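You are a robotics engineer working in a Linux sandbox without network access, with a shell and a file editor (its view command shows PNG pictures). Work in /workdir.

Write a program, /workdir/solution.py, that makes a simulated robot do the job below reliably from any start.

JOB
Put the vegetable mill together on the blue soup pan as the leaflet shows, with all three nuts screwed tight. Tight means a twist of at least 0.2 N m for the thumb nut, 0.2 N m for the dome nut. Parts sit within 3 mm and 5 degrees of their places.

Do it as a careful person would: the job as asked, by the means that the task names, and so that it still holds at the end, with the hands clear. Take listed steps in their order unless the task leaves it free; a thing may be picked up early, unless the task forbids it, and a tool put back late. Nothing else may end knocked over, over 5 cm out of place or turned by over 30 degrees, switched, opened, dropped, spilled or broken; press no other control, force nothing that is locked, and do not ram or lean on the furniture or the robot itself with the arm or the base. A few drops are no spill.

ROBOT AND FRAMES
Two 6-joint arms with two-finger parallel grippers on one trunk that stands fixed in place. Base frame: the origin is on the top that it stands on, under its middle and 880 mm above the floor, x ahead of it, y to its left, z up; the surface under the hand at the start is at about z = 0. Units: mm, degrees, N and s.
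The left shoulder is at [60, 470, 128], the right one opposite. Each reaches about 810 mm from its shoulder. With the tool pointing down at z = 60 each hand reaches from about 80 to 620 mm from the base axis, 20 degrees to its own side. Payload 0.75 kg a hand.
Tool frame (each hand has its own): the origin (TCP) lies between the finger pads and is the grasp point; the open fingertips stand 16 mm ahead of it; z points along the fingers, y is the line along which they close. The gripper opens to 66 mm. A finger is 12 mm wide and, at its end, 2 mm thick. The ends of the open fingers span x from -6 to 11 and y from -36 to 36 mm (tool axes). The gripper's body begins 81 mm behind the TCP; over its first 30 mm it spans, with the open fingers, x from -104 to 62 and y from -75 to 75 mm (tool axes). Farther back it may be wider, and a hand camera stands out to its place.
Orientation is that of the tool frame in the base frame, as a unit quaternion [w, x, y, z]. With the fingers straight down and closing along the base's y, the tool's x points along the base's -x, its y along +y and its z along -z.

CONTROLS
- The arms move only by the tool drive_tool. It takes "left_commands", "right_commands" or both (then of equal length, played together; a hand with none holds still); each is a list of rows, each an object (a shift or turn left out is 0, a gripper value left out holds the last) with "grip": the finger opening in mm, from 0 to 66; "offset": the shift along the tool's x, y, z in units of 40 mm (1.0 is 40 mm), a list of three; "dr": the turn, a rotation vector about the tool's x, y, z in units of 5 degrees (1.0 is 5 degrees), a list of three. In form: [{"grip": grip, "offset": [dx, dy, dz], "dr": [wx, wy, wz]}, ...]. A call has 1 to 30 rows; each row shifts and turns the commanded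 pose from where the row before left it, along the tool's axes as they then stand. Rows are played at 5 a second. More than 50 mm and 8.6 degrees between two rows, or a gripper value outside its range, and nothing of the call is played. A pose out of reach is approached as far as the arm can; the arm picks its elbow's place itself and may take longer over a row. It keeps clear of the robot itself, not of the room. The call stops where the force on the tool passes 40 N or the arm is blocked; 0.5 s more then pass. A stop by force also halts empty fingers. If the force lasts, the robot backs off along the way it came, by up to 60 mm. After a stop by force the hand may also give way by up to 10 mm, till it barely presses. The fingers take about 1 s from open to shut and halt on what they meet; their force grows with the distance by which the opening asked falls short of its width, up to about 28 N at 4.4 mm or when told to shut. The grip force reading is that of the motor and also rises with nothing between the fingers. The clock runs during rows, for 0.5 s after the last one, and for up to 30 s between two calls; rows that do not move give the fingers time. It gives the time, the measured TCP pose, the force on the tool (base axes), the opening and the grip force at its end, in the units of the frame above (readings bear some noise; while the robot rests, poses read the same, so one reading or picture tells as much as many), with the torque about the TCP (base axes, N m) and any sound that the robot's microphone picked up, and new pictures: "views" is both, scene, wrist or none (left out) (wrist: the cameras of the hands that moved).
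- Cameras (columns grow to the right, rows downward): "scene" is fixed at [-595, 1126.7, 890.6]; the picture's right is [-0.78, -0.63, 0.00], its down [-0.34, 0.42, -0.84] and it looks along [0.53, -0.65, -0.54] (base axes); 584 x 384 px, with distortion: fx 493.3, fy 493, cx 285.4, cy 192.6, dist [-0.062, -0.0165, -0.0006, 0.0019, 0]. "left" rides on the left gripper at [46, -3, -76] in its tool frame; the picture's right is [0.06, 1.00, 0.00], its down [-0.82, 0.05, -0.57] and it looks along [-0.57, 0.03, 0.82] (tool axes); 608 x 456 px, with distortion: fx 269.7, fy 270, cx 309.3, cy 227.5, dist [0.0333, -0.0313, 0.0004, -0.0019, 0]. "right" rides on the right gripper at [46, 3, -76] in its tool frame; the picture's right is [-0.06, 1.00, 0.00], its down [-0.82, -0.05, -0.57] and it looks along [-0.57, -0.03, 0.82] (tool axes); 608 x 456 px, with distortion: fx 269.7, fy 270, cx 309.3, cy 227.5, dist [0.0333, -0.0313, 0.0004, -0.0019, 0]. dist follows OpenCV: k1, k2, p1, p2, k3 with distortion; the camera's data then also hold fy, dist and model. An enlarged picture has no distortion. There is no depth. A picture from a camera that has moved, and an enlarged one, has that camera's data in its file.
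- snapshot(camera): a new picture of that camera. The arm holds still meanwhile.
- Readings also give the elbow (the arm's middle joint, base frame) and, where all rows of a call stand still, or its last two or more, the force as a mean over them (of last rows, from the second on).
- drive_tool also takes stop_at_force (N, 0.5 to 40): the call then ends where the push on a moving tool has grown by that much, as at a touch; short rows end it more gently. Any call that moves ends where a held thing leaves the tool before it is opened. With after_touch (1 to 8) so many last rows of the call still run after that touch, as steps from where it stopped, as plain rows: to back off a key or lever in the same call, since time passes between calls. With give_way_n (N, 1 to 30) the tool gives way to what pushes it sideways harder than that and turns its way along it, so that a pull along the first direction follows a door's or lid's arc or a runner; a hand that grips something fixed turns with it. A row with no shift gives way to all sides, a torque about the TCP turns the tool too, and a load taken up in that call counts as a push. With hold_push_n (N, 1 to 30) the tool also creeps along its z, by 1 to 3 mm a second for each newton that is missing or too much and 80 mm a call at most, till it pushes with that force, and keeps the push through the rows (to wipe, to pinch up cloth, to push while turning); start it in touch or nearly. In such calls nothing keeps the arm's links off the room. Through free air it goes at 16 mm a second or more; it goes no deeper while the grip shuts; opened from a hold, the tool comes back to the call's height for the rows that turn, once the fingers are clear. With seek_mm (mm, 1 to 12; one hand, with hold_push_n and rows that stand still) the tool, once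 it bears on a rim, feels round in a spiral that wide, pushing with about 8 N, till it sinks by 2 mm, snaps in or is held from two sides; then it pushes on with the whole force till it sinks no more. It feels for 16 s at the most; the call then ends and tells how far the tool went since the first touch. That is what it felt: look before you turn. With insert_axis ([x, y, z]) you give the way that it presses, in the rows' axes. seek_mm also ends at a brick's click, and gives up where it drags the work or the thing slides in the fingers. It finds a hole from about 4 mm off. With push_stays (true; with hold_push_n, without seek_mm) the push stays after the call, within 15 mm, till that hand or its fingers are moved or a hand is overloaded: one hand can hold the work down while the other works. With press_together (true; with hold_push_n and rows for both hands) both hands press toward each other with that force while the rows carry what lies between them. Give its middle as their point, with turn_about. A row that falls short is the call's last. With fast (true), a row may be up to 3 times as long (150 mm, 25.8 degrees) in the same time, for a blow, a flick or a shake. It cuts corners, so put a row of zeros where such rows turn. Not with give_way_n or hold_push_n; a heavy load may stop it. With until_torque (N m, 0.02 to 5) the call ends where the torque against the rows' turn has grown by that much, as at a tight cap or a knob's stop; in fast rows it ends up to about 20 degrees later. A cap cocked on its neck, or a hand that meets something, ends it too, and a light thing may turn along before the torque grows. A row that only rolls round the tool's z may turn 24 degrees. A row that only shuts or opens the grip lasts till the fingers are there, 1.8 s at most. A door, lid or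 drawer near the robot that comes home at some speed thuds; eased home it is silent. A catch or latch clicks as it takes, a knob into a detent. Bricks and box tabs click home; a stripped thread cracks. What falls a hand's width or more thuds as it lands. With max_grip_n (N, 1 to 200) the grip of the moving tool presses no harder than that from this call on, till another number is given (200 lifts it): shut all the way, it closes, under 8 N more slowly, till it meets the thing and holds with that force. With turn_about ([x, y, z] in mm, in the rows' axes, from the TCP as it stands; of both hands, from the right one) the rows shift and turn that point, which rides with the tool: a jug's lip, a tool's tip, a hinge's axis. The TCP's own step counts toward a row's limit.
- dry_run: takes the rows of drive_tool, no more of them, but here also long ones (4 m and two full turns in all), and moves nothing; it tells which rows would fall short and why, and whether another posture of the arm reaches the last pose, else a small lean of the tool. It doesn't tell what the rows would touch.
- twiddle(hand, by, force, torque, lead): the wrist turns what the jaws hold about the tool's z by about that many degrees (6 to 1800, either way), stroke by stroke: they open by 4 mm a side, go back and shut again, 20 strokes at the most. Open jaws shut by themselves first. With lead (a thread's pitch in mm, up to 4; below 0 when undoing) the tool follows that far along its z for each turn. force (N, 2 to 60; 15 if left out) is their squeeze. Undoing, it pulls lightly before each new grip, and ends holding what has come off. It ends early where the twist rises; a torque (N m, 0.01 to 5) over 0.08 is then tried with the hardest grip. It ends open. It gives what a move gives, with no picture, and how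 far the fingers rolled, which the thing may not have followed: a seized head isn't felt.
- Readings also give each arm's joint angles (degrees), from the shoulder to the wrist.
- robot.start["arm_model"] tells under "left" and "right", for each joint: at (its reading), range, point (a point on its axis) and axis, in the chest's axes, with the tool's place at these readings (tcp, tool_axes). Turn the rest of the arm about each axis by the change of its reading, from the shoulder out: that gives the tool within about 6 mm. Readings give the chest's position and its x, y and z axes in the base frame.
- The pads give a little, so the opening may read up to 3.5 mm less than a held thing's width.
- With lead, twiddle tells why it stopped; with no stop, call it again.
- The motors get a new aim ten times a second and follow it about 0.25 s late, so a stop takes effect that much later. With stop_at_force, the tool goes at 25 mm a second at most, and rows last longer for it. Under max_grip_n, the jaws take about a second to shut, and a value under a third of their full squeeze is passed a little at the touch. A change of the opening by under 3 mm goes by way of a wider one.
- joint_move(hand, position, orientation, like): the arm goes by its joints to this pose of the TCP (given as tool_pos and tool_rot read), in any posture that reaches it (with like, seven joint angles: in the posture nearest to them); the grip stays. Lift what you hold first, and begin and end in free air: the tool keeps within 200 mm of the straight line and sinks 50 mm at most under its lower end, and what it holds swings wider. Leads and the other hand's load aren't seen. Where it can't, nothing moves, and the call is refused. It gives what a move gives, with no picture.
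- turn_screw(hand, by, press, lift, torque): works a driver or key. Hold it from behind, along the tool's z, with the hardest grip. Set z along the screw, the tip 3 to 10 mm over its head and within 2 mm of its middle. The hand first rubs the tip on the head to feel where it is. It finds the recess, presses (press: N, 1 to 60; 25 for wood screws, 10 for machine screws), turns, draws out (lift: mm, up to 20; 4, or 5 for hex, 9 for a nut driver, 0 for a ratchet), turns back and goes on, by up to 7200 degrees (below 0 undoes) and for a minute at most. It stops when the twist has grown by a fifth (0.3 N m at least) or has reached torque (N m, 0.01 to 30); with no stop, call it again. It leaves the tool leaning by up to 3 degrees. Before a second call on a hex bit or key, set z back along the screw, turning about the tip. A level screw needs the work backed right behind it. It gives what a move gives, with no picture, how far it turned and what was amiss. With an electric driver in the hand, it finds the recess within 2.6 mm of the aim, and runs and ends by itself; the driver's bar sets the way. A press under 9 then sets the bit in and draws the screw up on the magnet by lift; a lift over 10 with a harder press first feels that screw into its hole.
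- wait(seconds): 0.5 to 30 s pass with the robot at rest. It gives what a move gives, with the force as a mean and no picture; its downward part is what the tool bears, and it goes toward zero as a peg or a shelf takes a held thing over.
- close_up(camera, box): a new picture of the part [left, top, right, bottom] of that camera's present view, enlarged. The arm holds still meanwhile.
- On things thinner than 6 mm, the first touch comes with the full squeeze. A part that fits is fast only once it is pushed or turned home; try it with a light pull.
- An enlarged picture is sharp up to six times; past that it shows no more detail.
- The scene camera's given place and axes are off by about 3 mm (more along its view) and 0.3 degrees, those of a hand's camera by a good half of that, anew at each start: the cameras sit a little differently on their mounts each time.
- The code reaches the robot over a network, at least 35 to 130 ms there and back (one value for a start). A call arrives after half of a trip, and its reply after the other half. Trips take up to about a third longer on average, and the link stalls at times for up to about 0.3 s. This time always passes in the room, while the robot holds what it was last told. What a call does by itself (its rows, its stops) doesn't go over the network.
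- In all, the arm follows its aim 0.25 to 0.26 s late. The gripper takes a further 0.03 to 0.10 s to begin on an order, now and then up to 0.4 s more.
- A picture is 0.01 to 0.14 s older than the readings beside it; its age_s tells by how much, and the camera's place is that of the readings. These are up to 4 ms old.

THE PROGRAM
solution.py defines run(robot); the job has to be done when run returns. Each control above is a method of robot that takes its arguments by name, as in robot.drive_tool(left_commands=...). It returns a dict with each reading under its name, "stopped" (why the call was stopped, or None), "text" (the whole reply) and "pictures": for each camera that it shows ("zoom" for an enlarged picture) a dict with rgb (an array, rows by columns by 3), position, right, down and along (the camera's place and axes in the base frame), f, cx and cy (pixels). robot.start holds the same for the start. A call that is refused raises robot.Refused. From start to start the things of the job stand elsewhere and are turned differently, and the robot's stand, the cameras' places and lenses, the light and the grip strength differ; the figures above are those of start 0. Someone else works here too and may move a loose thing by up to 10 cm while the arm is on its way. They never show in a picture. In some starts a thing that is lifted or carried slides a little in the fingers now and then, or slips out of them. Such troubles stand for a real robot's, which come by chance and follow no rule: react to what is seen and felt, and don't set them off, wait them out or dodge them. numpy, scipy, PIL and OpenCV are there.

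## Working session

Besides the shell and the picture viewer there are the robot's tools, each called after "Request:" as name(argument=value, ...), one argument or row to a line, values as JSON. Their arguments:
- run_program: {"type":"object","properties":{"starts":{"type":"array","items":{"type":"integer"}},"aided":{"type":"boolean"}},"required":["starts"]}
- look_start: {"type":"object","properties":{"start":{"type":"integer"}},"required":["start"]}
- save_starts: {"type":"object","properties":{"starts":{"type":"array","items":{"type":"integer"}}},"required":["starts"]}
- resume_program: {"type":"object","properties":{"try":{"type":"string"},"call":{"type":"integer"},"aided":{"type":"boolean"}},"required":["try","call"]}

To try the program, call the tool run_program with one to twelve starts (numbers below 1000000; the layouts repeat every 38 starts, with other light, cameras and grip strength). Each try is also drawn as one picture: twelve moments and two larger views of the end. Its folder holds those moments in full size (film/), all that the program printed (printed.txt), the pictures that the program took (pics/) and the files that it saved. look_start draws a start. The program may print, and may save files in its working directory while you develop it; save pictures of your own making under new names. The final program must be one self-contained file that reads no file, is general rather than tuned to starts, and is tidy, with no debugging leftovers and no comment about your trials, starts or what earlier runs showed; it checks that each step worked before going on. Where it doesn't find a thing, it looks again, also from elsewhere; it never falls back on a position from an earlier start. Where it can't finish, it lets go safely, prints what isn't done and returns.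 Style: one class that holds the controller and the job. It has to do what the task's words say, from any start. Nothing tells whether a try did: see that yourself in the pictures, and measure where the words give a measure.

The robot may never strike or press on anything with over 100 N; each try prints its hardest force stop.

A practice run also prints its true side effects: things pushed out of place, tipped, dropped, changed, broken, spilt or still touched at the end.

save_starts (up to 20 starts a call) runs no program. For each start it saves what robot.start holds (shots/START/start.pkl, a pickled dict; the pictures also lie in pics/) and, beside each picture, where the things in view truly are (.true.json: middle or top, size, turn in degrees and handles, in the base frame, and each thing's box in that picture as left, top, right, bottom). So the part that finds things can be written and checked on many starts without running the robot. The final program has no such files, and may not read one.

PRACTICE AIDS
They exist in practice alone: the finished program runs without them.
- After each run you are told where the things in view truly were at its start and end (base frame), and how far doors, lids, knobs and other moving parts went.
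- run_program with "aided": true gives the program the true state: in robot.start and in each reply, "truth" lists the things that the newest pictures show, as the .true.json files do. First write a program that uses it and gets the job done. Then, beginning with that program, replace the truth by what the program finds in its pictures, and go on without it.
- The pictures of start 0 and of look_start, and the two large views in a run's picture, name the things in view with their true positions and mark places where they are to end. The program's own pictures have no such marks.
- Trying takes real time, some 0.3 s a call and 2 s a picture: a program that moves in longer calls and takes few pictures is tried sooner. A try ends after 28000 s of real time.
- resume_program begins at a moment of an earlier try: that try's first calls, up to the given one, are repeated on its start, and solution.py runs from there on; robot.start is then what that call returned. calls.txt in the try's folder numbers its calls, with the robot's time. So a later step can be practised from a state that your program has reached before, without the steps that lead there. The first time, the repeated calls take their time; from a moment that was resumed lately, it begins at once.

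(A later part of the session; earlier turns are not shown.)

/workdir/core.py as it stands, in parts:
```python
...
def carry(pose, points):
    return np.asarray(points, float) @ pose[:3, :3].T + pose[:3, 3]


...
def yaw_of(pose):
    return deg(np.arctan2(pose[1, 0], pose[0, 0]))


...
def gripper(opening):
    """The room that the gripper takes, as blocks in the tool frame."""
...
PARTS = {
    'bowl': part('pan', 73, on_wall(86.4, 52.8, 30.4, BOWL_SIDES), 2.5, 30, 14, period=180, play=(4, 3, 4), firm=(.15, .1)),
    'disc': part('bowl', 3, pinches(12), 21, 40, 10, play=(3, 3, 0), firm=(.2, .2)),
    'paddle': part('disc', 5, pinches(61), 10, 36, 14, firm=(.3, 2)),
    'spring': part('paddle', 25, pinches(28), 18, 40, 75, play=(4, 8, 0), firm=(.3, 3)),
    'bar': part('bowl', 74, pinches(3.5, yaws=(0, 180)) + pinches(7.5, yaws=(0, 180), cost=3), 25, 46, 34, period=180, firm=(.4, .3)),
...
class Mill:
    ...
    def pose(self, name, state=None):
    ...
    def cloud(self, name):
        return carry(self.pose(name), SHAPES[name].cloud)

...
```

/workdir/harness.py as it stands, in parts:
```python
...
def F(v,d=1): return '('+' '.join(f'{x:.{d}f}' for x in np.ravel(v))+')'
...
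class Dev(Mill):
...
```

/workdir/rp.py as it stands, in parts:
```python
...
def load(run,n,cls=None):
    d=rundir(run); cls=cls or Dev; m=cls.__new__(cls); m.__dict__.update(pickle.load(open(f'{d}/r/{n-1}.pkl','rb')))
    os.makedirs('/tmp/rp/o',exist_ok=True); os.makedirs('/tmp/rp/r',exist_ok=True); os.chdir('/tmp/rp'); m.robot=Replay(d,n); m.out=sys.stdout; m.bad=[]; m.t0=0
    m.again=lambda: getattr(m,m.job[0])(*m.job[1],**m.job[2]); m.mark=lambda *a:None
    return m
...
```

```bash
cd /workdir; cat src/e_looking.py; cat /tmp/d.py; cat build.py; cat sm.sh o.sh nl.sh
```

```text
    # ------------------------------------------------------------ looking

    def picture(self, hand, at=None, times=3):
        """A view of that hand's camera; with a point, an enlarged one around it."""
        arm = self.arms[hand]
        if at is None:
            picture = self.call('snapshot', camera=hand)['pictures'][hand]
        else:
            half = arm.view.size / 2 / times
            middle = np.clip(pixels(arm.view, carry(inv(self.eye(hand)), at)), half, arm.view.size - half)
            corners = np.r_[middle - half, middle + half].astype(int).tolist()
            picture = self.call('close_up', camera=hand, box=corners)['pictures']['zoom']
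        self.note_joints(hand, inverse(hand, camera_pose(picture) @ inv(arm.mount)))
        view = view_of(picture, hand, arm.opening)
        if at is None:
            arm.view = view
        return view

    def outline(self, view, name):
        """A function that gives the visible part of a thing's outline for its pose in the camera's axes."""
        hand, model = view.hand, SHAPES.get(name, view.fingers)
        others = [(inv(self.pose(other)) @ self.eye(hand) if hand in self.bearers(other) else None,
                   self.pose_in(other, name), SHAPES.get(other, view.fingers))
                  for other in [*self.things, hand] if other != name]

        def visible(pose):
            eye = inv(pose)[:3, 3]
            samples = np.vstack([model.edges] + [flanks(eye, *tube) for tube in model.tubes])
            samples = samples[in_picture(view, carry(pose, samples[:, :3]))]
            if name != hand:
                samples = samples[~hidden(samples[:, :3], eye, model)]
            for camera, relative, other in others:
                relative = relative if camera is None else camera @ pose
                samples = samples[~hidden(carry(relative, samples[:, :3]), carry(relative, eye), other)]
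            return samples
        return visible

    def in_sight(self, view, name):
        return len(self.outline(view, name)(inv(self.eye(view.hand)) @ self.pose(name)))

    def fit(self, view, name, least=10):
        """Fit a thing's outline and learn from it if it fits. Gives the share of the outline that does; that of the
        mill's bowl, which is often steel against steel, counts more."""
        before, weight = self.beliefs(), 1.2 if name == 'bowl' and name in self.done else 1
        for last in (False, True):
            pose, slopes = self.sighting(view.hand, name)
            sight = pose[:3, 3] @ pose[:3, :3] / norm(pose[:3, 3])
            blur = max(0, norm(pose[:3, 3]) - 130) * .003
            scatter = np.diag(spread(.12 + blur, .12 + blur, .05, .1) ** 2)
            scatter[:3, :3] += np.outer(sight, sight) * (2 * blur) ** 2
            fit = fit_outline(view, pose, slopes @ self.covariance @ slopes.T + scatter, self.outline(view, name), self.rng)
            quality = weight * fit.quality if fit and fit.count >= least and fit.surprise < 5 else 0
            if quality < FITS:
                self.believe(before)
                break
            final = last or fit.width < 6
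            share = inv(np.eye(6) + fit.information @ scatter) * (1 if final else .02)
            self.learn(slopes, share @ fit.information, share @ fit.vector)
            if final:
                break
        view.fits[name] = quality
        return quality

    def track(self, view, name):
        """Fit a thing that may have shifted, ever more loosely until it fits well; coils half fit in many ways.
        A held part may also have swung round the line between the pads."""
        before, best, hand = self.beliefs(), (0, 0, None), self.holder(name)
        firm = PARTS[name].firm if name in self.done else LOOKS[name].rest if self.things[name].on is None else (1.5, 2)
        firm = np.minimum(firm, (1.5, .3 if name == 'paddle' and 'bar' in self.done else 2))
        enough = .82 if name == 'spring' or hand else FITS_WELL
        slacks = (0, 0, 0, .7, .7, .7, .7, 2) if name == 'spring' else (0, 1, 3)
        for slack, swing in [*product(slacks, [0]), *product([2] if hand else [], (10, -10, 20, -20, 32, -32))]:
            if swing == 10 and best[1] >= FITS_WELL:
                break
            if swing:
                pads = backed(self.tool(hand), -9)
                self.moved(name, pads @ frame((0, 0, 0), ry(rad(swing))) @ inv(pads))
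            self.loosen(name, slack * spread(2, *firm, 3))
            quality = self.fit(view, name)
            best = max(best, (quality - .04 * slack, quality, self.beliefs()), key=lambda entry: entry[0])
            self.believe(before)
            if quality >= enough:
                break
        if best[1] >= FITS:
            self.believe(best[2])
        view.fits[name] = best[1]
        return best[1] >= FITS

    def tie(self, view, name):
        """Fit a big thing first. If it fits poorly, the arm may be farther off than is thought: loaded, or newly posed."""
        before, best, slots = self.beliefs(), (0, 0, self.beliefs()), self.slots[view.hand][16:22]
        for slack in (0, 3, 7, 7):
            self.covariance[slots, slots] += (slack * PLAY) ** 2
            quality = self.fit(view, name, 25)
            if quality >= (FITS_WELL if slack else FITS):
                best = max(best, (quality - .012 * slack, quality, self.beliefs()), key=lambda entry: entry[0])
            self.believe(before)
            if best[0] > 1.1 * FITS_WELL:
                break
        self.believe(best[2])
        view.fits[name] = best[1]
        return best[1] >= FITS_WELL

    def find_turn(self, view, name, pace, *riders):
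        """See how a part has turned, with those that ride on it."""
        before, best = self.beliefs(), (FITS, self.beliefs())
        for angle in range(0, 360, pace):
            self.turned(name, angle, pace / 2)
            qualities = [self.fit(view, each, 25) for each in (*riders, name)]
            quality = np.mean(qualities) * (qualities[0] >= FITS)
            best = max(best, (quality + .04 * (angle == 0), self.beliefs()), key=lambda option: option[0])
            self.believe(before)
            if riders and angle == 0 and quality > 1.15 * FITS_WELL:
                break
        self.believe(best[1])

    def look(self, hand, *names, closely=None):
        """Take a picture and learn from all that it shows. Gives those of the named things that it does not show."""
        view = self.picture(hand)
        counts = {name: self.in_sight(view, name) for name in self.things if name in names or name not in self.covered()}
        count, big = max((counts.get(name, 0) * (not self.holder(name)), name) for name in ('pan', 'bowl', 'board'))
        found = {big: True} if count >= 60 and self.tie(view, big) else {}
        if 'crank' in names and 'crank' in self.done:
            self.loosen('crank', spread(.5, .5, 3, 1))
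            self.find_turn(view, 'paddle', 15, 'crank')
        if 'paddle' in names and 'bar' in self.done and not self.load(hand):
            self.find_turn(view, 'paddle', 15)
        if 'spring' in names and self.is_loose('spring'):
            self.find_turn(view, 'spring', 30)
        for name in sorted(set(counts) - set(found), key=lambda name: (-counts[name] * (1 if name in names else 2), name)):
            if name in names:
                found[name] = self.track(view, name)
            elif counts[name] >= 25:
                self.fit(view, name, 25)
        if 'bar' in self.done and counts['bar'] >= 60 and view.fits['bar'] < FITS:
            self.find_turn(view, 'bowl', 10, 'bar')
        for name, count in counts.items():
            if self.is_loose(name) and view.fits.get(name, 1) < FITS and count > len(SHAPES[name].edges) / 3:
                found[name] = self.spot(view, name)
        if closely is not None:
            view = self.picture(hand, closely, 2.2)
            for name in names:
                found[name] = self.track(view, name) or found.get(name)
        return [name for name in names if not found.get(name) and counts[name] >= 20]

    def is_bare(self, name):
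        return all(thing.on != name for thing in self.things.values())

    def is_loose(self, name):
        return name in SPOTTED and self.things[name].on is None and self.is_bare(name)

    def is_fixed(self, name):
        """Whether a part is on the mill for good; a nut is once it has run some turns down its thread."""
        return name in self.done and (name not in self.nuts or len(self.nuts[name].idle) > 3)

    def covered(self):
        return [name for name, cover in (('disc', 'paddle'), ('spring', 'bar')) if cover in self.done]

    def in_colour(self, view):
        if view.colours is None:
            view.colours = colour_maps(view, self.clear_of_fingers(view))
        return view

    def agreement(self, view, name):
        """How well the colours suit a thing where it is thought to be: its worst cue, from -1 to 1."""
        eye, colours, cues = self.eye(view.hand), self.in_colour(view).colours, []
        for colour, *sets in LOOKS[name].cues:
            means = []
            for sign, points in ((sign, carry(self.pose(name), each)) for sign, each in zip(BOTH, sets) if len(each)):
                shown = in_picture(view, carry(inv(eye), points)) & ~self.screened(points, eye[:3, 3], [name, 'board'])
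                columns, rows = np.rint(pixels(view, carry(inv(eye), points[shown]))).astype(int).T
                weight = colours['any'][rows, columns].sum()
                means.append(sign * colours[colour][rows, columns].sum() / max(weight, .6 * len(points)))
            cues.append(np.mean(means))
        return min(cues)

    def clear_of_fingers(self, view):
        """The picture's mask: 1 where the fingers leave the view free."""
        rows, columns = np.mgrid[0:view.size[1]:4, 0:view.size[0]:4]
        matrix = np.r_[np.c_[np.diag(view.focal), view.centre], [[0, 0, 1]]]
        rays = cv2.undistortPoints(np.c_[columns.ravel(), rows.ravel()].astype('f4')[:, None], matrix, np.array(view.lens))
        mount = self.arms[view.hand].mount
        free = ~hidden(carry(mount, 200 * np.c_[rays[:, 0], np.ones(rows.size)]), mount[:3, 3], view.fingers)
        return cv2.resize(cv2.erode(free.reshape(rows.shape).astype('f4'), np.ones((3, 3))), tuple(view.size))

    def screened(self, points, eye, but=()):
        """Which points other things hide from the eye."""
        result = np.zeros(len(points), bool)
        for name in self.things:
            if name not in but:
                inward = inv(self.pose(name))
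                result |= hidden(carry(inward, points), carry(inward, eye), SHAPES[name])
        return result

    def footing(self, point):
        """The height of what bears a thing at this point, and the doubt about that."""
        if 'board' not in self.things:
            return 4.5, 5
        outside = (np.abs(carry(inv(self.pose('board')), point)[:2]) - [137.5, 125]).max()
        return (4.5, 5) if abs(outside) < 12 else (0, 0) if outside > 0 else (9, 0)

    def on_counter(self, points):
        """Which points lie in the work area, between the counter's edge and the appliances behind the board."""
        back = self.pose('board')[0, 3] + 145 if 'board' in self.things else 520
        return (points[..., 0] > -50) & (points[..., 0] < back) & (np.abs(points[..., 1] - 170) < 640)

    def try_place(self, view, name, pose, doubt):
        """See whether a thing that is sought stands at about this pose."""
        before = self.beliefs()
        self.put(name, None, pose, doubt)
        if self.fit(view, name, 25) < FITS_WELL or self.agreement(view, name) < -.08:
            self.believe(before)

    def spot(self, view, name):
        """Search a view for a thing by its colours and prove it by its outline."""
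        hand, look, eye = view.hand, LOOKS[name], self.eye(view.hand)
        middle = np.array([0, 0, SHAPES[name].cloud[:, 2].mean()])
        floor = 0 if look.size >= 60 and name != 'bar' else 5
        twins = [self.pose(other)[:3, 3] for other in self.things if other != name and LOOKS[other] is look]
        options = [(score, pose) for score, pose in proposals(self.in_colour(view), eye, look, floor)
                   if self.on_counter(pose[:3, 3])
                   and all(norm(pose[:2, 3] - point[:2]) > 20 for point in twins)
                   and (look.size >= 60 or not self.screened(carry(pose, [middle + (0, 0, 4)]), eye[:3, 3], [name])[0])]
        before, best, close_up = self.beliefs(), (0, None), None
        for score, pose in options[:3]:
            if look.size < 30 and close_up is None:
                close_up = self.picture(hand, carry(pose, middle + (30 * (name == 'crank'), 0, 0)), 3 + (name != 'crank'))
            self.anchor(hand, name, pose, middle, floor == 5)
            quality = self.fit(close_up or view, name, len(SHAPES[name].edges) / 3.5)
            agreement = self.agreement(view, name)
            if quality >= .5 and agreement + quality - FITS_WELL >= look.agrees and quality + agreement / 3 > best[0]:
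                best = quality + agreement / 3, self.beliefs()
            elif quality >= FITS_WELL:
                self.hints[name] = pose[:3, 3]
            self.believe(before)
        if best[1]:
            self.believe(best[1])
            view.fits[name] = best[0]
        return best[1] is not None

    def anchor(self, hand, name, pose, middle, stand):
        """Tie a thing to the line of sight on which it was spotted. It is entered anew if it was not expected there."""
        look, eye = LOOKS[name], self.eye(hand)[:3, 3]
        height, doubt = self.footing(pose[:3, 3]) if stand else (pose[2, 3], 0)
        sight = carry(pose, middle) - eye
        pose = frame(sight * (height - pose[2, 3]) / sight[2]) @ pose
        for anew in (name not in self.things, True):
            if anew:
                self.put(name, self.things[name].on if name in self.things else None, pose,
                         spread(60, np.hypot(look.rest[0], doubt), look.rest[1], 30 if len(look.yaws) > 1 else 8))
            known = self.pose(name)
            yaw = wrapped(yaw_of(pose) - yaw_of(known), look.period) if len(look.yaws) > 1 else 0
            across = np.eye(3) - np.outer(sight, sight) / (sight @ sight)
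            lever = np.c_[known[:3, :3], known[:3, :3] @ np.cross(np.eye(3), middle).T]
            information = lever.T @ across @ lever / (2.5 + look.size / 25) ** 2
            information[5, 5] += (len(look.yaws) > 1) / rad(look.period / len(look.yaws) / 2 + 2) ** 2
            miss = np.r_[(pose[:3, 3] - known[:3, 3]) @ known[:3, :3], 0, 0, rad(yaw)]
            slopes = self.sighting(hand, name)[1]
            doubts = slopes @ self.covariance @ slopes.T
            if anew or miss @ information @ inv(np.eye(6) + doubts @ information) @ miss < 16:
                return self.learn(slopes, information, information @ miss)

    def vague(self, hand, name):
        """Whether the camera knows too little of where to expect a thing to trust its outline alone."""
        slopes = self.sighting(hand, name)[1][:3]
        return np.trace(slopes @ self.covariance @ slopes.T) > 15 ** 2

    def beside_board(self):
        """Where the search for the leaflet begins: to the right of the board, facing it."""
        return upright(*self.pose('board')[:2, 3] - (107, 366), 0, -90)

    def survey(self, hand):
        """Take a picture, tie the arm to the known things in it, then spot the others."""
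        arm, view = self.arms[hand], self.picture(hand)
        for name in [name for name in LOOKS if name in self.things and name not in self.covered()]:
            if not self.holder(name) and self.in_sight(view, name) >= 25:
                vague = self.vague(hand, name)
                if (vague or self.fit(view, name, 25) < FITS) and self.is_loose(name) and not (vague and name in NUTS):
                    self.spot(view, name)
        for name in [name for name in SPOTTED if name not in self.things]:
            if name == 'board' and not arm.views and max(view.fits.values(), default=0) < FITS:
                continue
            if name not in NUTS or not any(self.vague(hand, nut) for nut in NUTS if nut in self.things):
                if not self.spot(view, name) and name in self.lost:
                    self.try_place(view, name, self.lost[name], spread(3, 2, 3, 5))
        if 'board' in self.things and 'leaflet' not in self.things:
            self.hints['leaflet'] = self.beside_board()[:3, 3]
            self.try_place(view, 'leaflet', self.beside_board(), np.r_[10, 18, 1, rad([.5, .5, 4.5])])
        arm.views += max(view.fits.values(), default=0) >= FITS_WELL

import sys; sys.path.insert(0,'/workdir')
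from rp import *
m=Dev.__new__(Dev); m.__dict__.update(pickle.load(open('/workdir/runs/048_start98/ck/699.pkl','rb'))); m.out=sys.stdout; m.setbacks=0
for n in ('dome','board','leaflet'): print(n,F(m.pose(n)[:3,3]),yaw_of(m.pose(n)))
P=m.pose('dome'); cloud=m.obstacles('dome'); blocks=gripper(44)
for bias,g in PARTS['dome'].grasps[::10]:
    T=P@g; print(F(T[:3,3],0),'%.0f'%yaw_of(T),'tips %.1f'%m.under_tips(T),[(h[0],'%.1f'%m.effort(h,[T]),'%.1f'%clearance(h,T,blocks,cloud,3)) for h in SHOULDER])
import sys
ORDER=('a_geometry','b_shapes','c_vision','c2_parts','d_control','e_looking','f_planning','g_job')
def source():
    out=''
    for f in ORDER:
        t=open(f'/workdir/src/{f}.py').read().rstrip('\n')
        out+=t+('\n\n' if f in('d_control','e_looking','f_planning') else '\n\n\n')
    return out.rstrip('\n')+'\n'
if __name__=='__main__':
    s=source(); open('/workdir/core.py','w').write(s)
    if len(sys.argv)>1 and sys.argv[1]=='final': open('/workdir/solution.py','w').write(s)
    else: open('/workdir/solution.py','w').write(s+'\n\nOPT=dict('+','.join(sys.argv[1:])+')\n'+open('/workdir/harness.py').read())
#!/bin/bash
for r in /workdir/runs/$1*; do echo "== $(basename $r)"; awk '$2=="STEP"{printf "%s%s:%s%s ",(NR>1&&t?"\n":""),$1,substr($3,1,7),($4=="try"?"":"-"$4); t=0} $2=="TROUBLE"{sub(/ @ \[/," @"); gsub(/[\x27,\]]/,""); printf "\n   %s",substr($0,1,175); t=1} $2=="END"{print "\n"$0} /Traceback|Error/{print}' $r/out.txt; done
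#!/bin/bash
# o.sh run from-call [to-call] : compact log
d=$(ls -d /workdir/runs/$1 2>/dev/null || ls -d /workdir/runs/$1* | tail -1)
awk -v a=${2:-0} -v b=${3:-99999} '($1+0>=a && $1+0<=b) || $1 !~ /^[0-9]/' $d/out.txt | python3 -c "
import sys,re
out=[]
for l in sys.stdin:
    l=l.rstrip()
    m=re.match(r'\d+ +cmp (.*?) est-true (\(.*?\)) *(yaw \S+)? *tilt (\S+) true (\(.*?\)) (\S+)',l)
    if m: out[-1]+=f' |{m[1][:4]}{m[2]}'+(' y'+m[3][4:] if m[3] else '')+(' t'+m[4] if float(m[4].split('/')[0])>1.5 or float(m[4].split('/')[1])>1.5 else '')+(m[5] if '$T' else '')
    elif ' way ' in l and 'inf None' in l: pass
    else:
        l=re.sub(r' +',' ',l)
        l=re.sub(r' (look|survey) \d+ (.) (.*)',lambda m:' '+m[1][0]+m[2]+' '+' '.join(w for w in m[3].split() if w[0]=='*' or int(w.split(':')[1])<45 or w[:4] in('bowl','pan:')),l)
        l=re.sub(r' z \[.*\] q',' q',l)
        out.append(l)
print('\n'.join(x[:230] for x in out))"
#!/bin/bash
# per-grip nut log: run from to
awk -v a=$2 -v b=$3 '$1>=a&&$1<=b{ if($2=="STEP"||$2=="TROUBLE") printf "\n%s",substr($0,1,70); if($2=="closed") {printf "\n %s c%s",$1,$NF; n=0}; if($2=="roll"){ big=($3>100); tw=$NF; sub(/^0\./,"",tw); if(big) printf " [%s q%s %s %s %s]",($4=="stop"?"S":""),$(NF-5),$(NF-4),$(NF-3),tw; else {split($(NF-4),p,"/"); sub(/rel/,"",p[1]); if(n==0) printf " %s %s",$(NF-4),$(NF-3); printf " %s:%s",p[1],tw; n++} } } END{print ""}' /workdir/runs/$1/out.txt
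```

```bash
cd /workdir; cat > /tmp/d2.py <<'E'
import sys; sys.path.insert(0,'/workdir')
from rp import *
m=Dev.__new__(Dev); m.__dict__.update(pickle.load(open('/workdir/runs/048_start98/ck/699.pkl','rb'))); m.out=sys.stdout; m.setbacks=0
for n in ('dome','board','leaflet'): print(n,F(m.pose(n)[:3,3]),yaw_of(m.pose(n)))
P=m.pose('dome'); blocks=gripper(44)
for bias,g in PARTS['dome'].grasps[::5]:
    T=P@g; row=[]
    for n in m.things:
        if n=='dome': continue
        c=m.cloud(n); near=carry(inv(T),c)
        for i,b in enumerate(blocks):
            r=(near@b[:,:3].T-b[:,3]).max(1); k=r.argmin()
            if r[k]<4: row.append((n,i,round(r[k],1),c[k].round().tolist()))
    print('%.0f'%yaw_of(T),row)
E
python3 /tmp/d2.py; ./sm.sh 048_start98; ./o.sh 048_start98 670 720
```

```text
dome (326.3 -176.5 0.5) 10.440594931977436
board (359.9 -38.0 -0.7) -0.22710434098326293
leaflet (238.1 -389.9 1.8) -97.84946890165192
-170 [('leaflet', 1, np.float64(-4.1), [311.0, -208.0, 85.0]), ('leaflet', 2, np.float64(-13.8), [333.0, -191.0, 118.0]), ('leaflet', 4, np.float64(3.9), [360.0, -194.0, 166.0]), ('leaflet', 5, np.float64(-13.8), [350.0, -193.0, 149.0])]
-155 [('board', 0, np.float64(2.9), [311.0, -163.0, 8.0]), ('leaflet', 1, np.float64(-1.5), [321.0, -209.0, 102.0]), ('leaflet', 2, np.float64(-13.8), [333.0, -191.0, 118.0]), ('leaflet', 5, np.float64(-9.2), [350.0, -193.0, 149.0])]
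-140 [('board', 0, np.float64(-0.5), [304.0, -163.0, 8.0]), ('leaflet', 1, np.float64(3.2), [321.0, -209.0, 102.0]), ('leaflet', 2, np.float64(-13.8), [333.0, -191.0, 118.0]), ('leaflet', 5, np.float64(-7.6), [346.0, -192.0, 140.0])]
-125 [('board', 0, np.float64(0.7), [304.0, -163.0, 8.0]), ('leaflet', 0, np.float64(2.4), [295.0, -186.0, 52.0]), ('leaflet', 2, np.float64(-13.8), [333.0, -191.0, 118.0]), ('leaflet', 3, np.float64(0.4), [321.0, -209.0, 102.0]), ('leaflet', 5, np.float64(-7.6), [346.0, -192.0, 140.0])]
-110 [('board', 0, np.float64(0.8), [304.0, -163.0, 8.0]), ('leaflet', 0, np.float64(-3.4), [295.0, -186.0, 52.0]), ('leaflet', 2, np.float64(-13.8), [333.0, -191.0, 118.0]), ('leaflet', 3, np.float64(-3.8), [318.0, -229.0, 102.0]), ('leaflet', 5, np.float64(-7.6), [346.0, -192.0, 140.0])]
-95 [('leaflet', 0, np.float64(-8.0), [295.0, -186.0, 52.0]), ('leaflet', 2, np.float64(-13.8), [333.0, -191.0, 118.0]), ('leaflet', 3, np.float64(-6.2), [318.0, -229.0, 102.0]), ('leaflet', 5, np.float64(-9.1), [350.0, -193.0, 149.0])]
-80 [('leaflet', 0, np.float64(-8.9), [295.0, -186.0, 52.0]), ('leaflet', 2, np.float64(-13.8), [333.0, -191.0, 118.0]), ('leaflet', 3, np.float64(-1.0), [321.0, -209.0, 102.0]), ('leaflet', 5, np.float64(-13.8), [350.0, -193.0, 149.0])]
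-65 [('board', 1, np.float64(1.0), [343.0, -163.0, 8.0]), ('leaflet', 0, np.float64(-9.7), [302.0, -207.0, 69.0]), ('leaflet', 2, np.float64(-13.8), [333.0, -191.0, 118.0]), ('leaflet', 3, np.float64(-0.7), [330.0, -211.0, 118.0]), ('leaflet', 5, np.float64(-9.2), [350.0, -193.0, 149.0])]
-50 [('board', 1, np.float64(0.4), [343.0, -163.0, 8.0]), ('leaflet', 0, np.float64(-9.8), [311.0, -208.0, 85.0]), ('leaflet', 2, np.float64(-13.8), [333.0, -191.0, 118.0]), ('leaflet', 5, np.float64(-7.6), [346.0, -192.0, 140.0])]
-35 [('board', 1, np.float64(1.3), [343.0, -163.0, 8.0]), ('leaflet', 0, np.float64(-12.4), [311.0, -208.0, 85.0]), ('leaflet', 2, np.float64(-13.8), [333.0, -191.0, 118.0]), ('leaflet', 5, np.float64(-7.6), [346.0, -192.0, 140.0])]
-20 [('board', 1, np.float64(3.6), [343.0, -163.0, 8.0]), ('leaflet', 0, np.float64(-12.7), [311.0, -208.0, 85.0]), ('leaflet', 2, np.float64(-13.8), [333.0, -191.0, 118.0]), ('leaflet', 5, np.float64(-7.6), [346.0, -192.0, 140.0])]
-5 [('leaflet', 0, np.float64(-9.7), [311.0, -208.0, 85.0]), ('leaflet', 2, np.float64(-13.8), [333.0, -191.0, 118.0]), ('leaflet', 5, np.float64(-9.1), [350.0, -193.0, 149.0])]
10 [('leaflet', 0, np.float64(-1.7), [311.0, -208.0, 85.0]), ('leaflet', 2, np.float64(-13.8), [333.0, -191.0, 118.0]), ('leaflet', 5, np.float64(-13.8), [350.0, -193.0, 149.0])]
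25 [('board', 1, np.float64(3.5), [311.0, -163.0, 8.0]), ('leaflet', 0, np.float64(-1.5), [321.0, -209.0, 102.0]), ('leaflet', 2, np.float64(-13.8), [333.0, -191.0, 118.0]), ('leaflet', 5, np.float64(-9.2), [350.0, -193.0, 149.0])]
40 [('board', 1, np.float64(1.4), [311.0, -163.0, 8.0]), ('leaflet', 0, np.float64(3.5), [321.0, -209.0, 102.0]), ('leaflet', 2, np.float64(-13.8), [333.0, -191.0, 118.0]), ('leaflet', 5, np.float64(-7.6), [346.0, -192.0, 140.0])]
55 [('board', 1, np.float64(0.7), [304.0, -163.0, 8.0]), ('leaflet', 2, np.float64(-13.8), [333.0, -191.0, 118.0]), ('leaflet', 4, np.float64(1.8), [318.0, -229.0, 102.0]), ('leaflet', 5, np.float64(-7.6), [346.0, -192.0, 140.0])]
70 [('board', 1, np.float64(0.2), [304.0, -163.0, 8.0]), ('leaflet', 1, np.float64(0.5), [297.0, -186.0, 54.0]), ('leaflet', 2, np.float64(-13.8), [333.0, -191.0, 118.0]), ('leaflet', 4, np.float64(-4.5), [327.0, -230.0, 118.0]), ('leaflet', 5, np.float64(-7.6), [346.0, -192.0, 140.0])]
85 [('board', 1, np.float64(2.1), [304.0, -163.0, 8.0]), ('leaflet', 1, np.float64(-6.2), [297.0, -186.0, 54.0]), ('leaflet', 2, np.float64(-13.8), [333.0, -191.0, 118.0]), ('leaflet', 4, np.float64(-14.8), [325.0, -250.0, 118.0]), ('leaflet', 5, np.float64(-9.1), [350.0, -193.0, 149.0])]
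100 [('board', 0, np.float64(0.1), [350.0, -163.0, 8.0]), ('leaflet', 1, np.float64(-8.9), [295.0, -186.0, 52.0]), ('leaflet', 2, np.float64(-13.8), [333.0, -191.0, 118.0]), ('leaflet', 4, np.float64(-23.3), [337.0, -232.0, 135.0]), ('leaflet', 5, np.float64(-13.8), [350.0, -193.0, 149.0])]
115 [('board', 0, np.float64(1.0), [343.0, -163.0, 8.0]), ('leaflet', 1, np.float64(-9.1), [295.0, -186.0, 52.0]), ('leaflet', 2, np.float64(-13.8), [333.0, -191.0, 118.0]), ('leaflet', 4, np.float64(-10.8), [349.0, -213.0, 151.0]), ('leaflet', 5, np.float64(-9.2), [350.0, -193.0, 149.0])]
130 [('board', 0, np.float64(0.4), [343.0, -163.0, 8.0]), ('leaflet', 1, np.float64(-8.9), [302.0, -207.0, 69.0]), ('leaflet', 2, np.float64(-13.8), [333.0, -191.0, 118.0]), ('leaflet', 4, np.float64(-10.8), [349.0, -213.0, 151.0]), ('leaflet', 5, np.float64(-7.6), [346.0, -192.0, 140.0])]
145 [('board', 0, np.float64(1.4), [343.0, -163.0, 8.0]), ('leaflet', 1, np.float64(-12.4), [311.0, -208.0, 85.0]), ('leaflet', 2, np.float64(-13.8), [333.0, -191.0, 118.0]), ('leaflet', 4, np.float64(-6.4), [349.0, -213.0, 151.0]), ('leaflet', 5, np.float64(-7.6), [346.0, -192.0, 140.0])]
160 [('leaflet', 1, np.float64(-12.7), [311.0, -208.0, 85.0]), ('leaflet', 2, np.float64(-13.8), [333.0, -191.0, 118.0]), ('leaflet', 4, np.float64(-3.0), [355.0, -194.0, 157.0]), ('leaflet', 5, np.float64(-7.6), [346.0, -192.0, 140.0])]
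175 [('leaflet', 1, np.float64(-10.7), [311.0, -208.0, 85.0]), ('leaflet', 2, np.float64(-13.8), [333.0, -191.0, 118.0]), ('leaflet', 4, np.float64(-0.2), [355.0, -194.0, 157.0]), ('leaflet', 5, np.float64(-9.1), [350.0, -193.0, 149.0])]
== 048_start98
0:get_bea 55:fit_bow 91:install-disc 130:install-paddle 165:install-spring 254:install-bar 
   270 TROUBLE the fingers missed the bar @install pick pick close_on close_on
272:install-bar 355:fasten-nut 
   395 TROUBLE the nut 1 is not where it was @fasten install pick pick reach expect
397:fasten-nut 510:fasten-nut 626:fit_cra 679:fasten-dome 
   693 TROUBLE the fingers missed the dome @fasten install pick pick close_on close_on
695:fasten-dome 
   699 TROUBLE the dome has moved @fasten install pick pick reach
699:fasten-dome 
   699 TROUBLE no hand can move the dome @fasten install next_move
699:fasten-dome 
   699 TROUBLE no hand can move the dome @fasten install next_move
699:fasten-dome 
   699 TROUBLE no hand can move the dome @fasten install next_move
699:fasten-dome 
   699 TROUBLE no hand can move the dome @fasten install next_move
699:fasten-dome 
   699 TROUBLE no hand can move the dome @fasten install next_move
699 END clock 930 cpu 86 
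674 SINK (-0.7 -0.7 0.3 -0.1 -0.1 -0.0) 18.1/3 15.1/2 12.0/3 9.1/3 7.3/4 4.5/3 1.9/0 0.5/6 0.3/8
675 ll bowl:94 *cran:70 nut2:0 |cran(-0.2 1.1 0.3) y-1 t2.4/2
679 ll bowl:88 *cran:78 |cran(-0.9 3.6 10.2) y1 t5.2/7
679 seated crank True (-0.0 -0.5 0.8 1.0 4.0 1.4)
679 STEP fasten dome try 0 clock 906 cpu 81
679 way dome 1.5 left (-2 4 24) lean 30 (287 242 169)
680 route l (287 -111 76) q (-71 39 66 8 45 -18) 0.2s
682 ll *dome:73 boar:0 |dome(-0.3 0.1 0.2)
684 ll *dome:74 |dome(-0.3 0.1 0.2)
686 ll *dome:75 |dome(-0.3 0.1 0.2)
692 settle 5 (0.6 0.4 1.2 0.1 -0.1 0.2)
693 closed dome 0.0
693 TROUBLE the fingers missed the dome @ ['fasten', 'install', 'pick', 'pick', 'close_on', 'close_on']
695 STEP fasten dome try 1 clock 928 cpu 82
695 way dome 1.9 left (-3 3 24) lean 30 (287 242 169)
696 route l (281 -115 76) q (-74 42 61 18 51 -41) 0.0s
699 ll *dome:118
699 ll *dome:85 |dome(-1.7 0.5 0.5)
699 TROUBLE the dome has moved @ ['fasten', 'install', 'pick', 'pick', 'reach']
699 STEP fasten dome try 2 clock 930 cpu 83
699 TROUBLE no hand can move the dome @ ['fasten', 'install', 'next_move']
699 STEP fasten dome try 3 clock 930 cpu 84
699 TROUBLE no hand can move the dome @ ['fasten', 'install', 'next_move']
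699 STEP fasten dome try 4 clock 930 cpu 84
699 TROUBLE no hand can move the dome @ ['fasten', 'install', 'next_move']
699 STEP fasten dome try 5 clock 930 cpu 85
699 TROUBLE no hand can move the dome @ ['fasten', 'install', 'next_move']
699 STEP fasten dome try 6 clock 930 cpu 85
699 TROUBLE no hand can move the dome @ ['fasten', 'install', 'next_move']
699 END clock 930 cpu 86
 bowl (-1.8 -0.3 0.3 0.0 -0.0 -1.4)
 disc (0.9 1.8 -0.2 -0.2 -0.3 -0.1)
 paddle (0.5 0.6 -0.4 -0.9 1.5 -0.7)
 spring (1.3 -0.2 0.1 -0.8 -0.6 -7.2)
 bar (0.5 0.2 -0.1 -1.8 -0.3 0.1)
 nut 1 (-0.4 0.1 -0.1 -0.7 1.1 0.2)
 nut 2 (-0.2 0.2 -0.4 0.9 0.3 1.4)
 crank (-0.0 -0.5 0.8 1.0 4.0 1.4)
```

```bash
cd /workdir; ./sm.sh 048 | cut -c1-220
```

```text
== 048_start100
0:get_bea 38:fit_bow 75:install-disc 114:install-paddle 149:install-spring 241:install-bar 320:fasten-nut 
   345 TROUBLE the nut 1 does not go home @fasten install place
346:fasten-nut 451:fasten-nut 
   456 TROUBLE the nut 2 is not where it was @fasten install pick pick reach expect
456:fasten-nut 
   473 TROUBLE the fingers missed the nut 2 @fasten install pick pick close_on close_on
475:fasten-nut 
   506 TROUBLE the nut 2 does not go home @fasten install place
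507:fasten-nut 609:fit_cra 656:fasten-dome 
   684 TROUBLE the dome does not go home @fasten install place
685:fasten-dome 883:align_c 983:centre_ 1029:leave 
1032 END clock 1306 cpu 110 
== 048_start103
0:get_bea 43:fit_bow 76:install-disc 110:install-paddle 145:install-spring 235:install-bar 309:fasten-nut 445:fasten-nut 602:fit_cra 682:fasten-dome 
   715 TROUBLE the dome does not go home @fasten install place
716:fasten-dome 
   1021 TROUBLE the crank does not turn @fasten hold_crank spin
1021:fasten-dome 1194:align_c 1252:centre_ 1338:leave 
1340 END clock 1831 cpu 190 
== 048_start105
0:get_bea 75:fit_bow 114:install-disc 153:install-paddle 189:install-spring 275:install-bar 352:fasten-nut 513:fasten-nut 
   518 TROUBLE the nut 2 is not where it was @fasten install pick pick reach expect
518:fasten-nut 640:fit_cra 717:fasten-dome 918:align_c 960:centre_ 1005:leave 
1007 END clock 1380 cpu 111 
== 048_start107
0:get_bea 45:fit_bow 81:install-disc 113:install-paddle 151:install-spring 237:install-bar 280:fasten-nut 401:fasten-nut 542:fit_cra 587:fasten-dome 797:align_c 836:centre_ 882:leave 
884 END clock 1152 cpu 88 
== 048_start108
0:get_bea 34:fit_bow 91:install-disc 128:install-paddle 164:install-spring 254:install-bar 334:fasten-nut 
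   340 TROUBLE the nut 1 is not where it was @fasten install pick pick reach expect
342:fasten-nut 472:fasten-nut 
   501 TROUBLE the nut 2 does not go home @fasten install place
502:fasten-nut 608:fit_cra 658:fasten-dome 
   928 TROUBLE the crank does not turn @fasten hold_crank spin
928:fasten-dome 
   1202 TROUBLE the crank does not turn @fasten hold_crank spin
1202:fasten-dome 1322:align_c 1378:centre_ 1422:leave 
1424 END clock 1829 cpu 173 
== 048_start110
0:get_bea 32:fit_bow 65:install-disc 100:install-paddle 141:install-spring 240:install-bar 
   279 TROUBLE the bar is not where it was @install pick pick reach expect
281:install-bar 329:fasten-nut 452:fasten-nut 
   573 TROUBLE the nut 2 does not go down @fasten screw
575:fasten-nut 669:fit_cra 749:fasten-dome 962:align_c 1060:centre_ 1111:leave 
1113 END clock 1526 cpu 111 
== 048_start111
0:get_bea 31:fit_bow 67:install-disc 100:install-paddle 136:install-spring 231:install-bar 272:fasten-nut 400:fasten-nut 
   463 TROUBLE the nut 2 does not go home @fasten install place
464:fasten-nut 570:fit_cra 656:fasten-dome 
   684 TROUBLE the dome does not go home @fasten install place
685:fasten-dome 892:align_c 933:centre_ 978:leave 
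980 END clock 1227 cpu 112 
== 048_start112
0:get_bea 34:fit_bow 68:install-disc 102:install-paddle 135:install-spring 232:install-bar 273:fasten-nut 389:fasten-nut 518:fit_cra 595:fasten-dome 806:align_c 847:centre_ 891:leave 
893 END clock 1147 cpu 84 
== 048_start87
0:get_bea 35:fit_bow 71:install-disc 104:install-paddle 139:install-spring 232:install-bar 270:fasten-nut 405:fasten-nut 533:fit_cra 
   589 TROUBLE stopped in row 1 (left hand): the held thing left the tool; the commanded pose is now the measured one @fit_crank install place travel follow command command drive
590:fit_cra 663:fasten-dome 
   666 TROUBLE the dome has moved @fasten install pick pick reach
666:fasten-dome 
   670 TROUBLE the dome is not where it was @fasten install pick pick reach expect
670:fasten-dome 882:align_c 920:centre_ 966:leave 
968 END clock 1301 cpu 106 
== 048_start91
0:get_bea 37:fit_bow 71:install-disc 103:install-paddle 137:install-spring 196:install-bar 
   225 TROUBLE the bar does not go home @install place
226:install-bar 256:fasten-nut 374:fasten-nut 490:fit_cra 536:fasten-dome 740:align_c 780:centre_ 825:leave 
827 END clock 1102 cpu 81 
== 048_start94
0:get_bea 38:fit_bow 76:install-disc 112:install-paddle 147:install-spring 242:install-bar 287:fasten-nut 412:fasten-nut 
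   471 TROUBLE the nut 2 does not go home @fasten install place
472:fasten-nut 573:fit_cra 660:fasten-dome 863:align_c 901:centre_ 977:leave 
979 END clock 1299 cpu 107 
== 048_start98
0:get_bea 55:fit_bow 91:install-disc 130:install-paddle 165:install-spring 254:install-bar 
   270 TROUBLE the fingers missed the bar @install pick pick close_on close_on
272:install-bar 355:fasten-nut 
   395 TROUBLE the nut 1 is not where it was @fasten install pick pick reach expect
397:fasten-nut 510:fasten-nut 626:fit_cra 679:fasten-dome 
   693 TROUBLE the fingers missed the dome @fasten install pick pick close_on close_on
695:fasten-dome 
   699 TROUBLE the dome has moved @fasten install pick pick reach
699:fasten-dome 
   699 TROUBLE no hand can move the dome @fasten install next_move
699:fasten-dome 
   699 TROUBLE no hand can move the dome @fasten install next_move
699:fasten-dome 
   699 TROUBLE no hand can move the dome @fasten install next_move
699:fasten-dome 
   699 TROUBLE no hand can move the dome @fasten install next_move
699:fasten-dome 
   699 TROUBLE no hand can move the dome @fasten install next_move
699 END clock 930 cpu 86 
```

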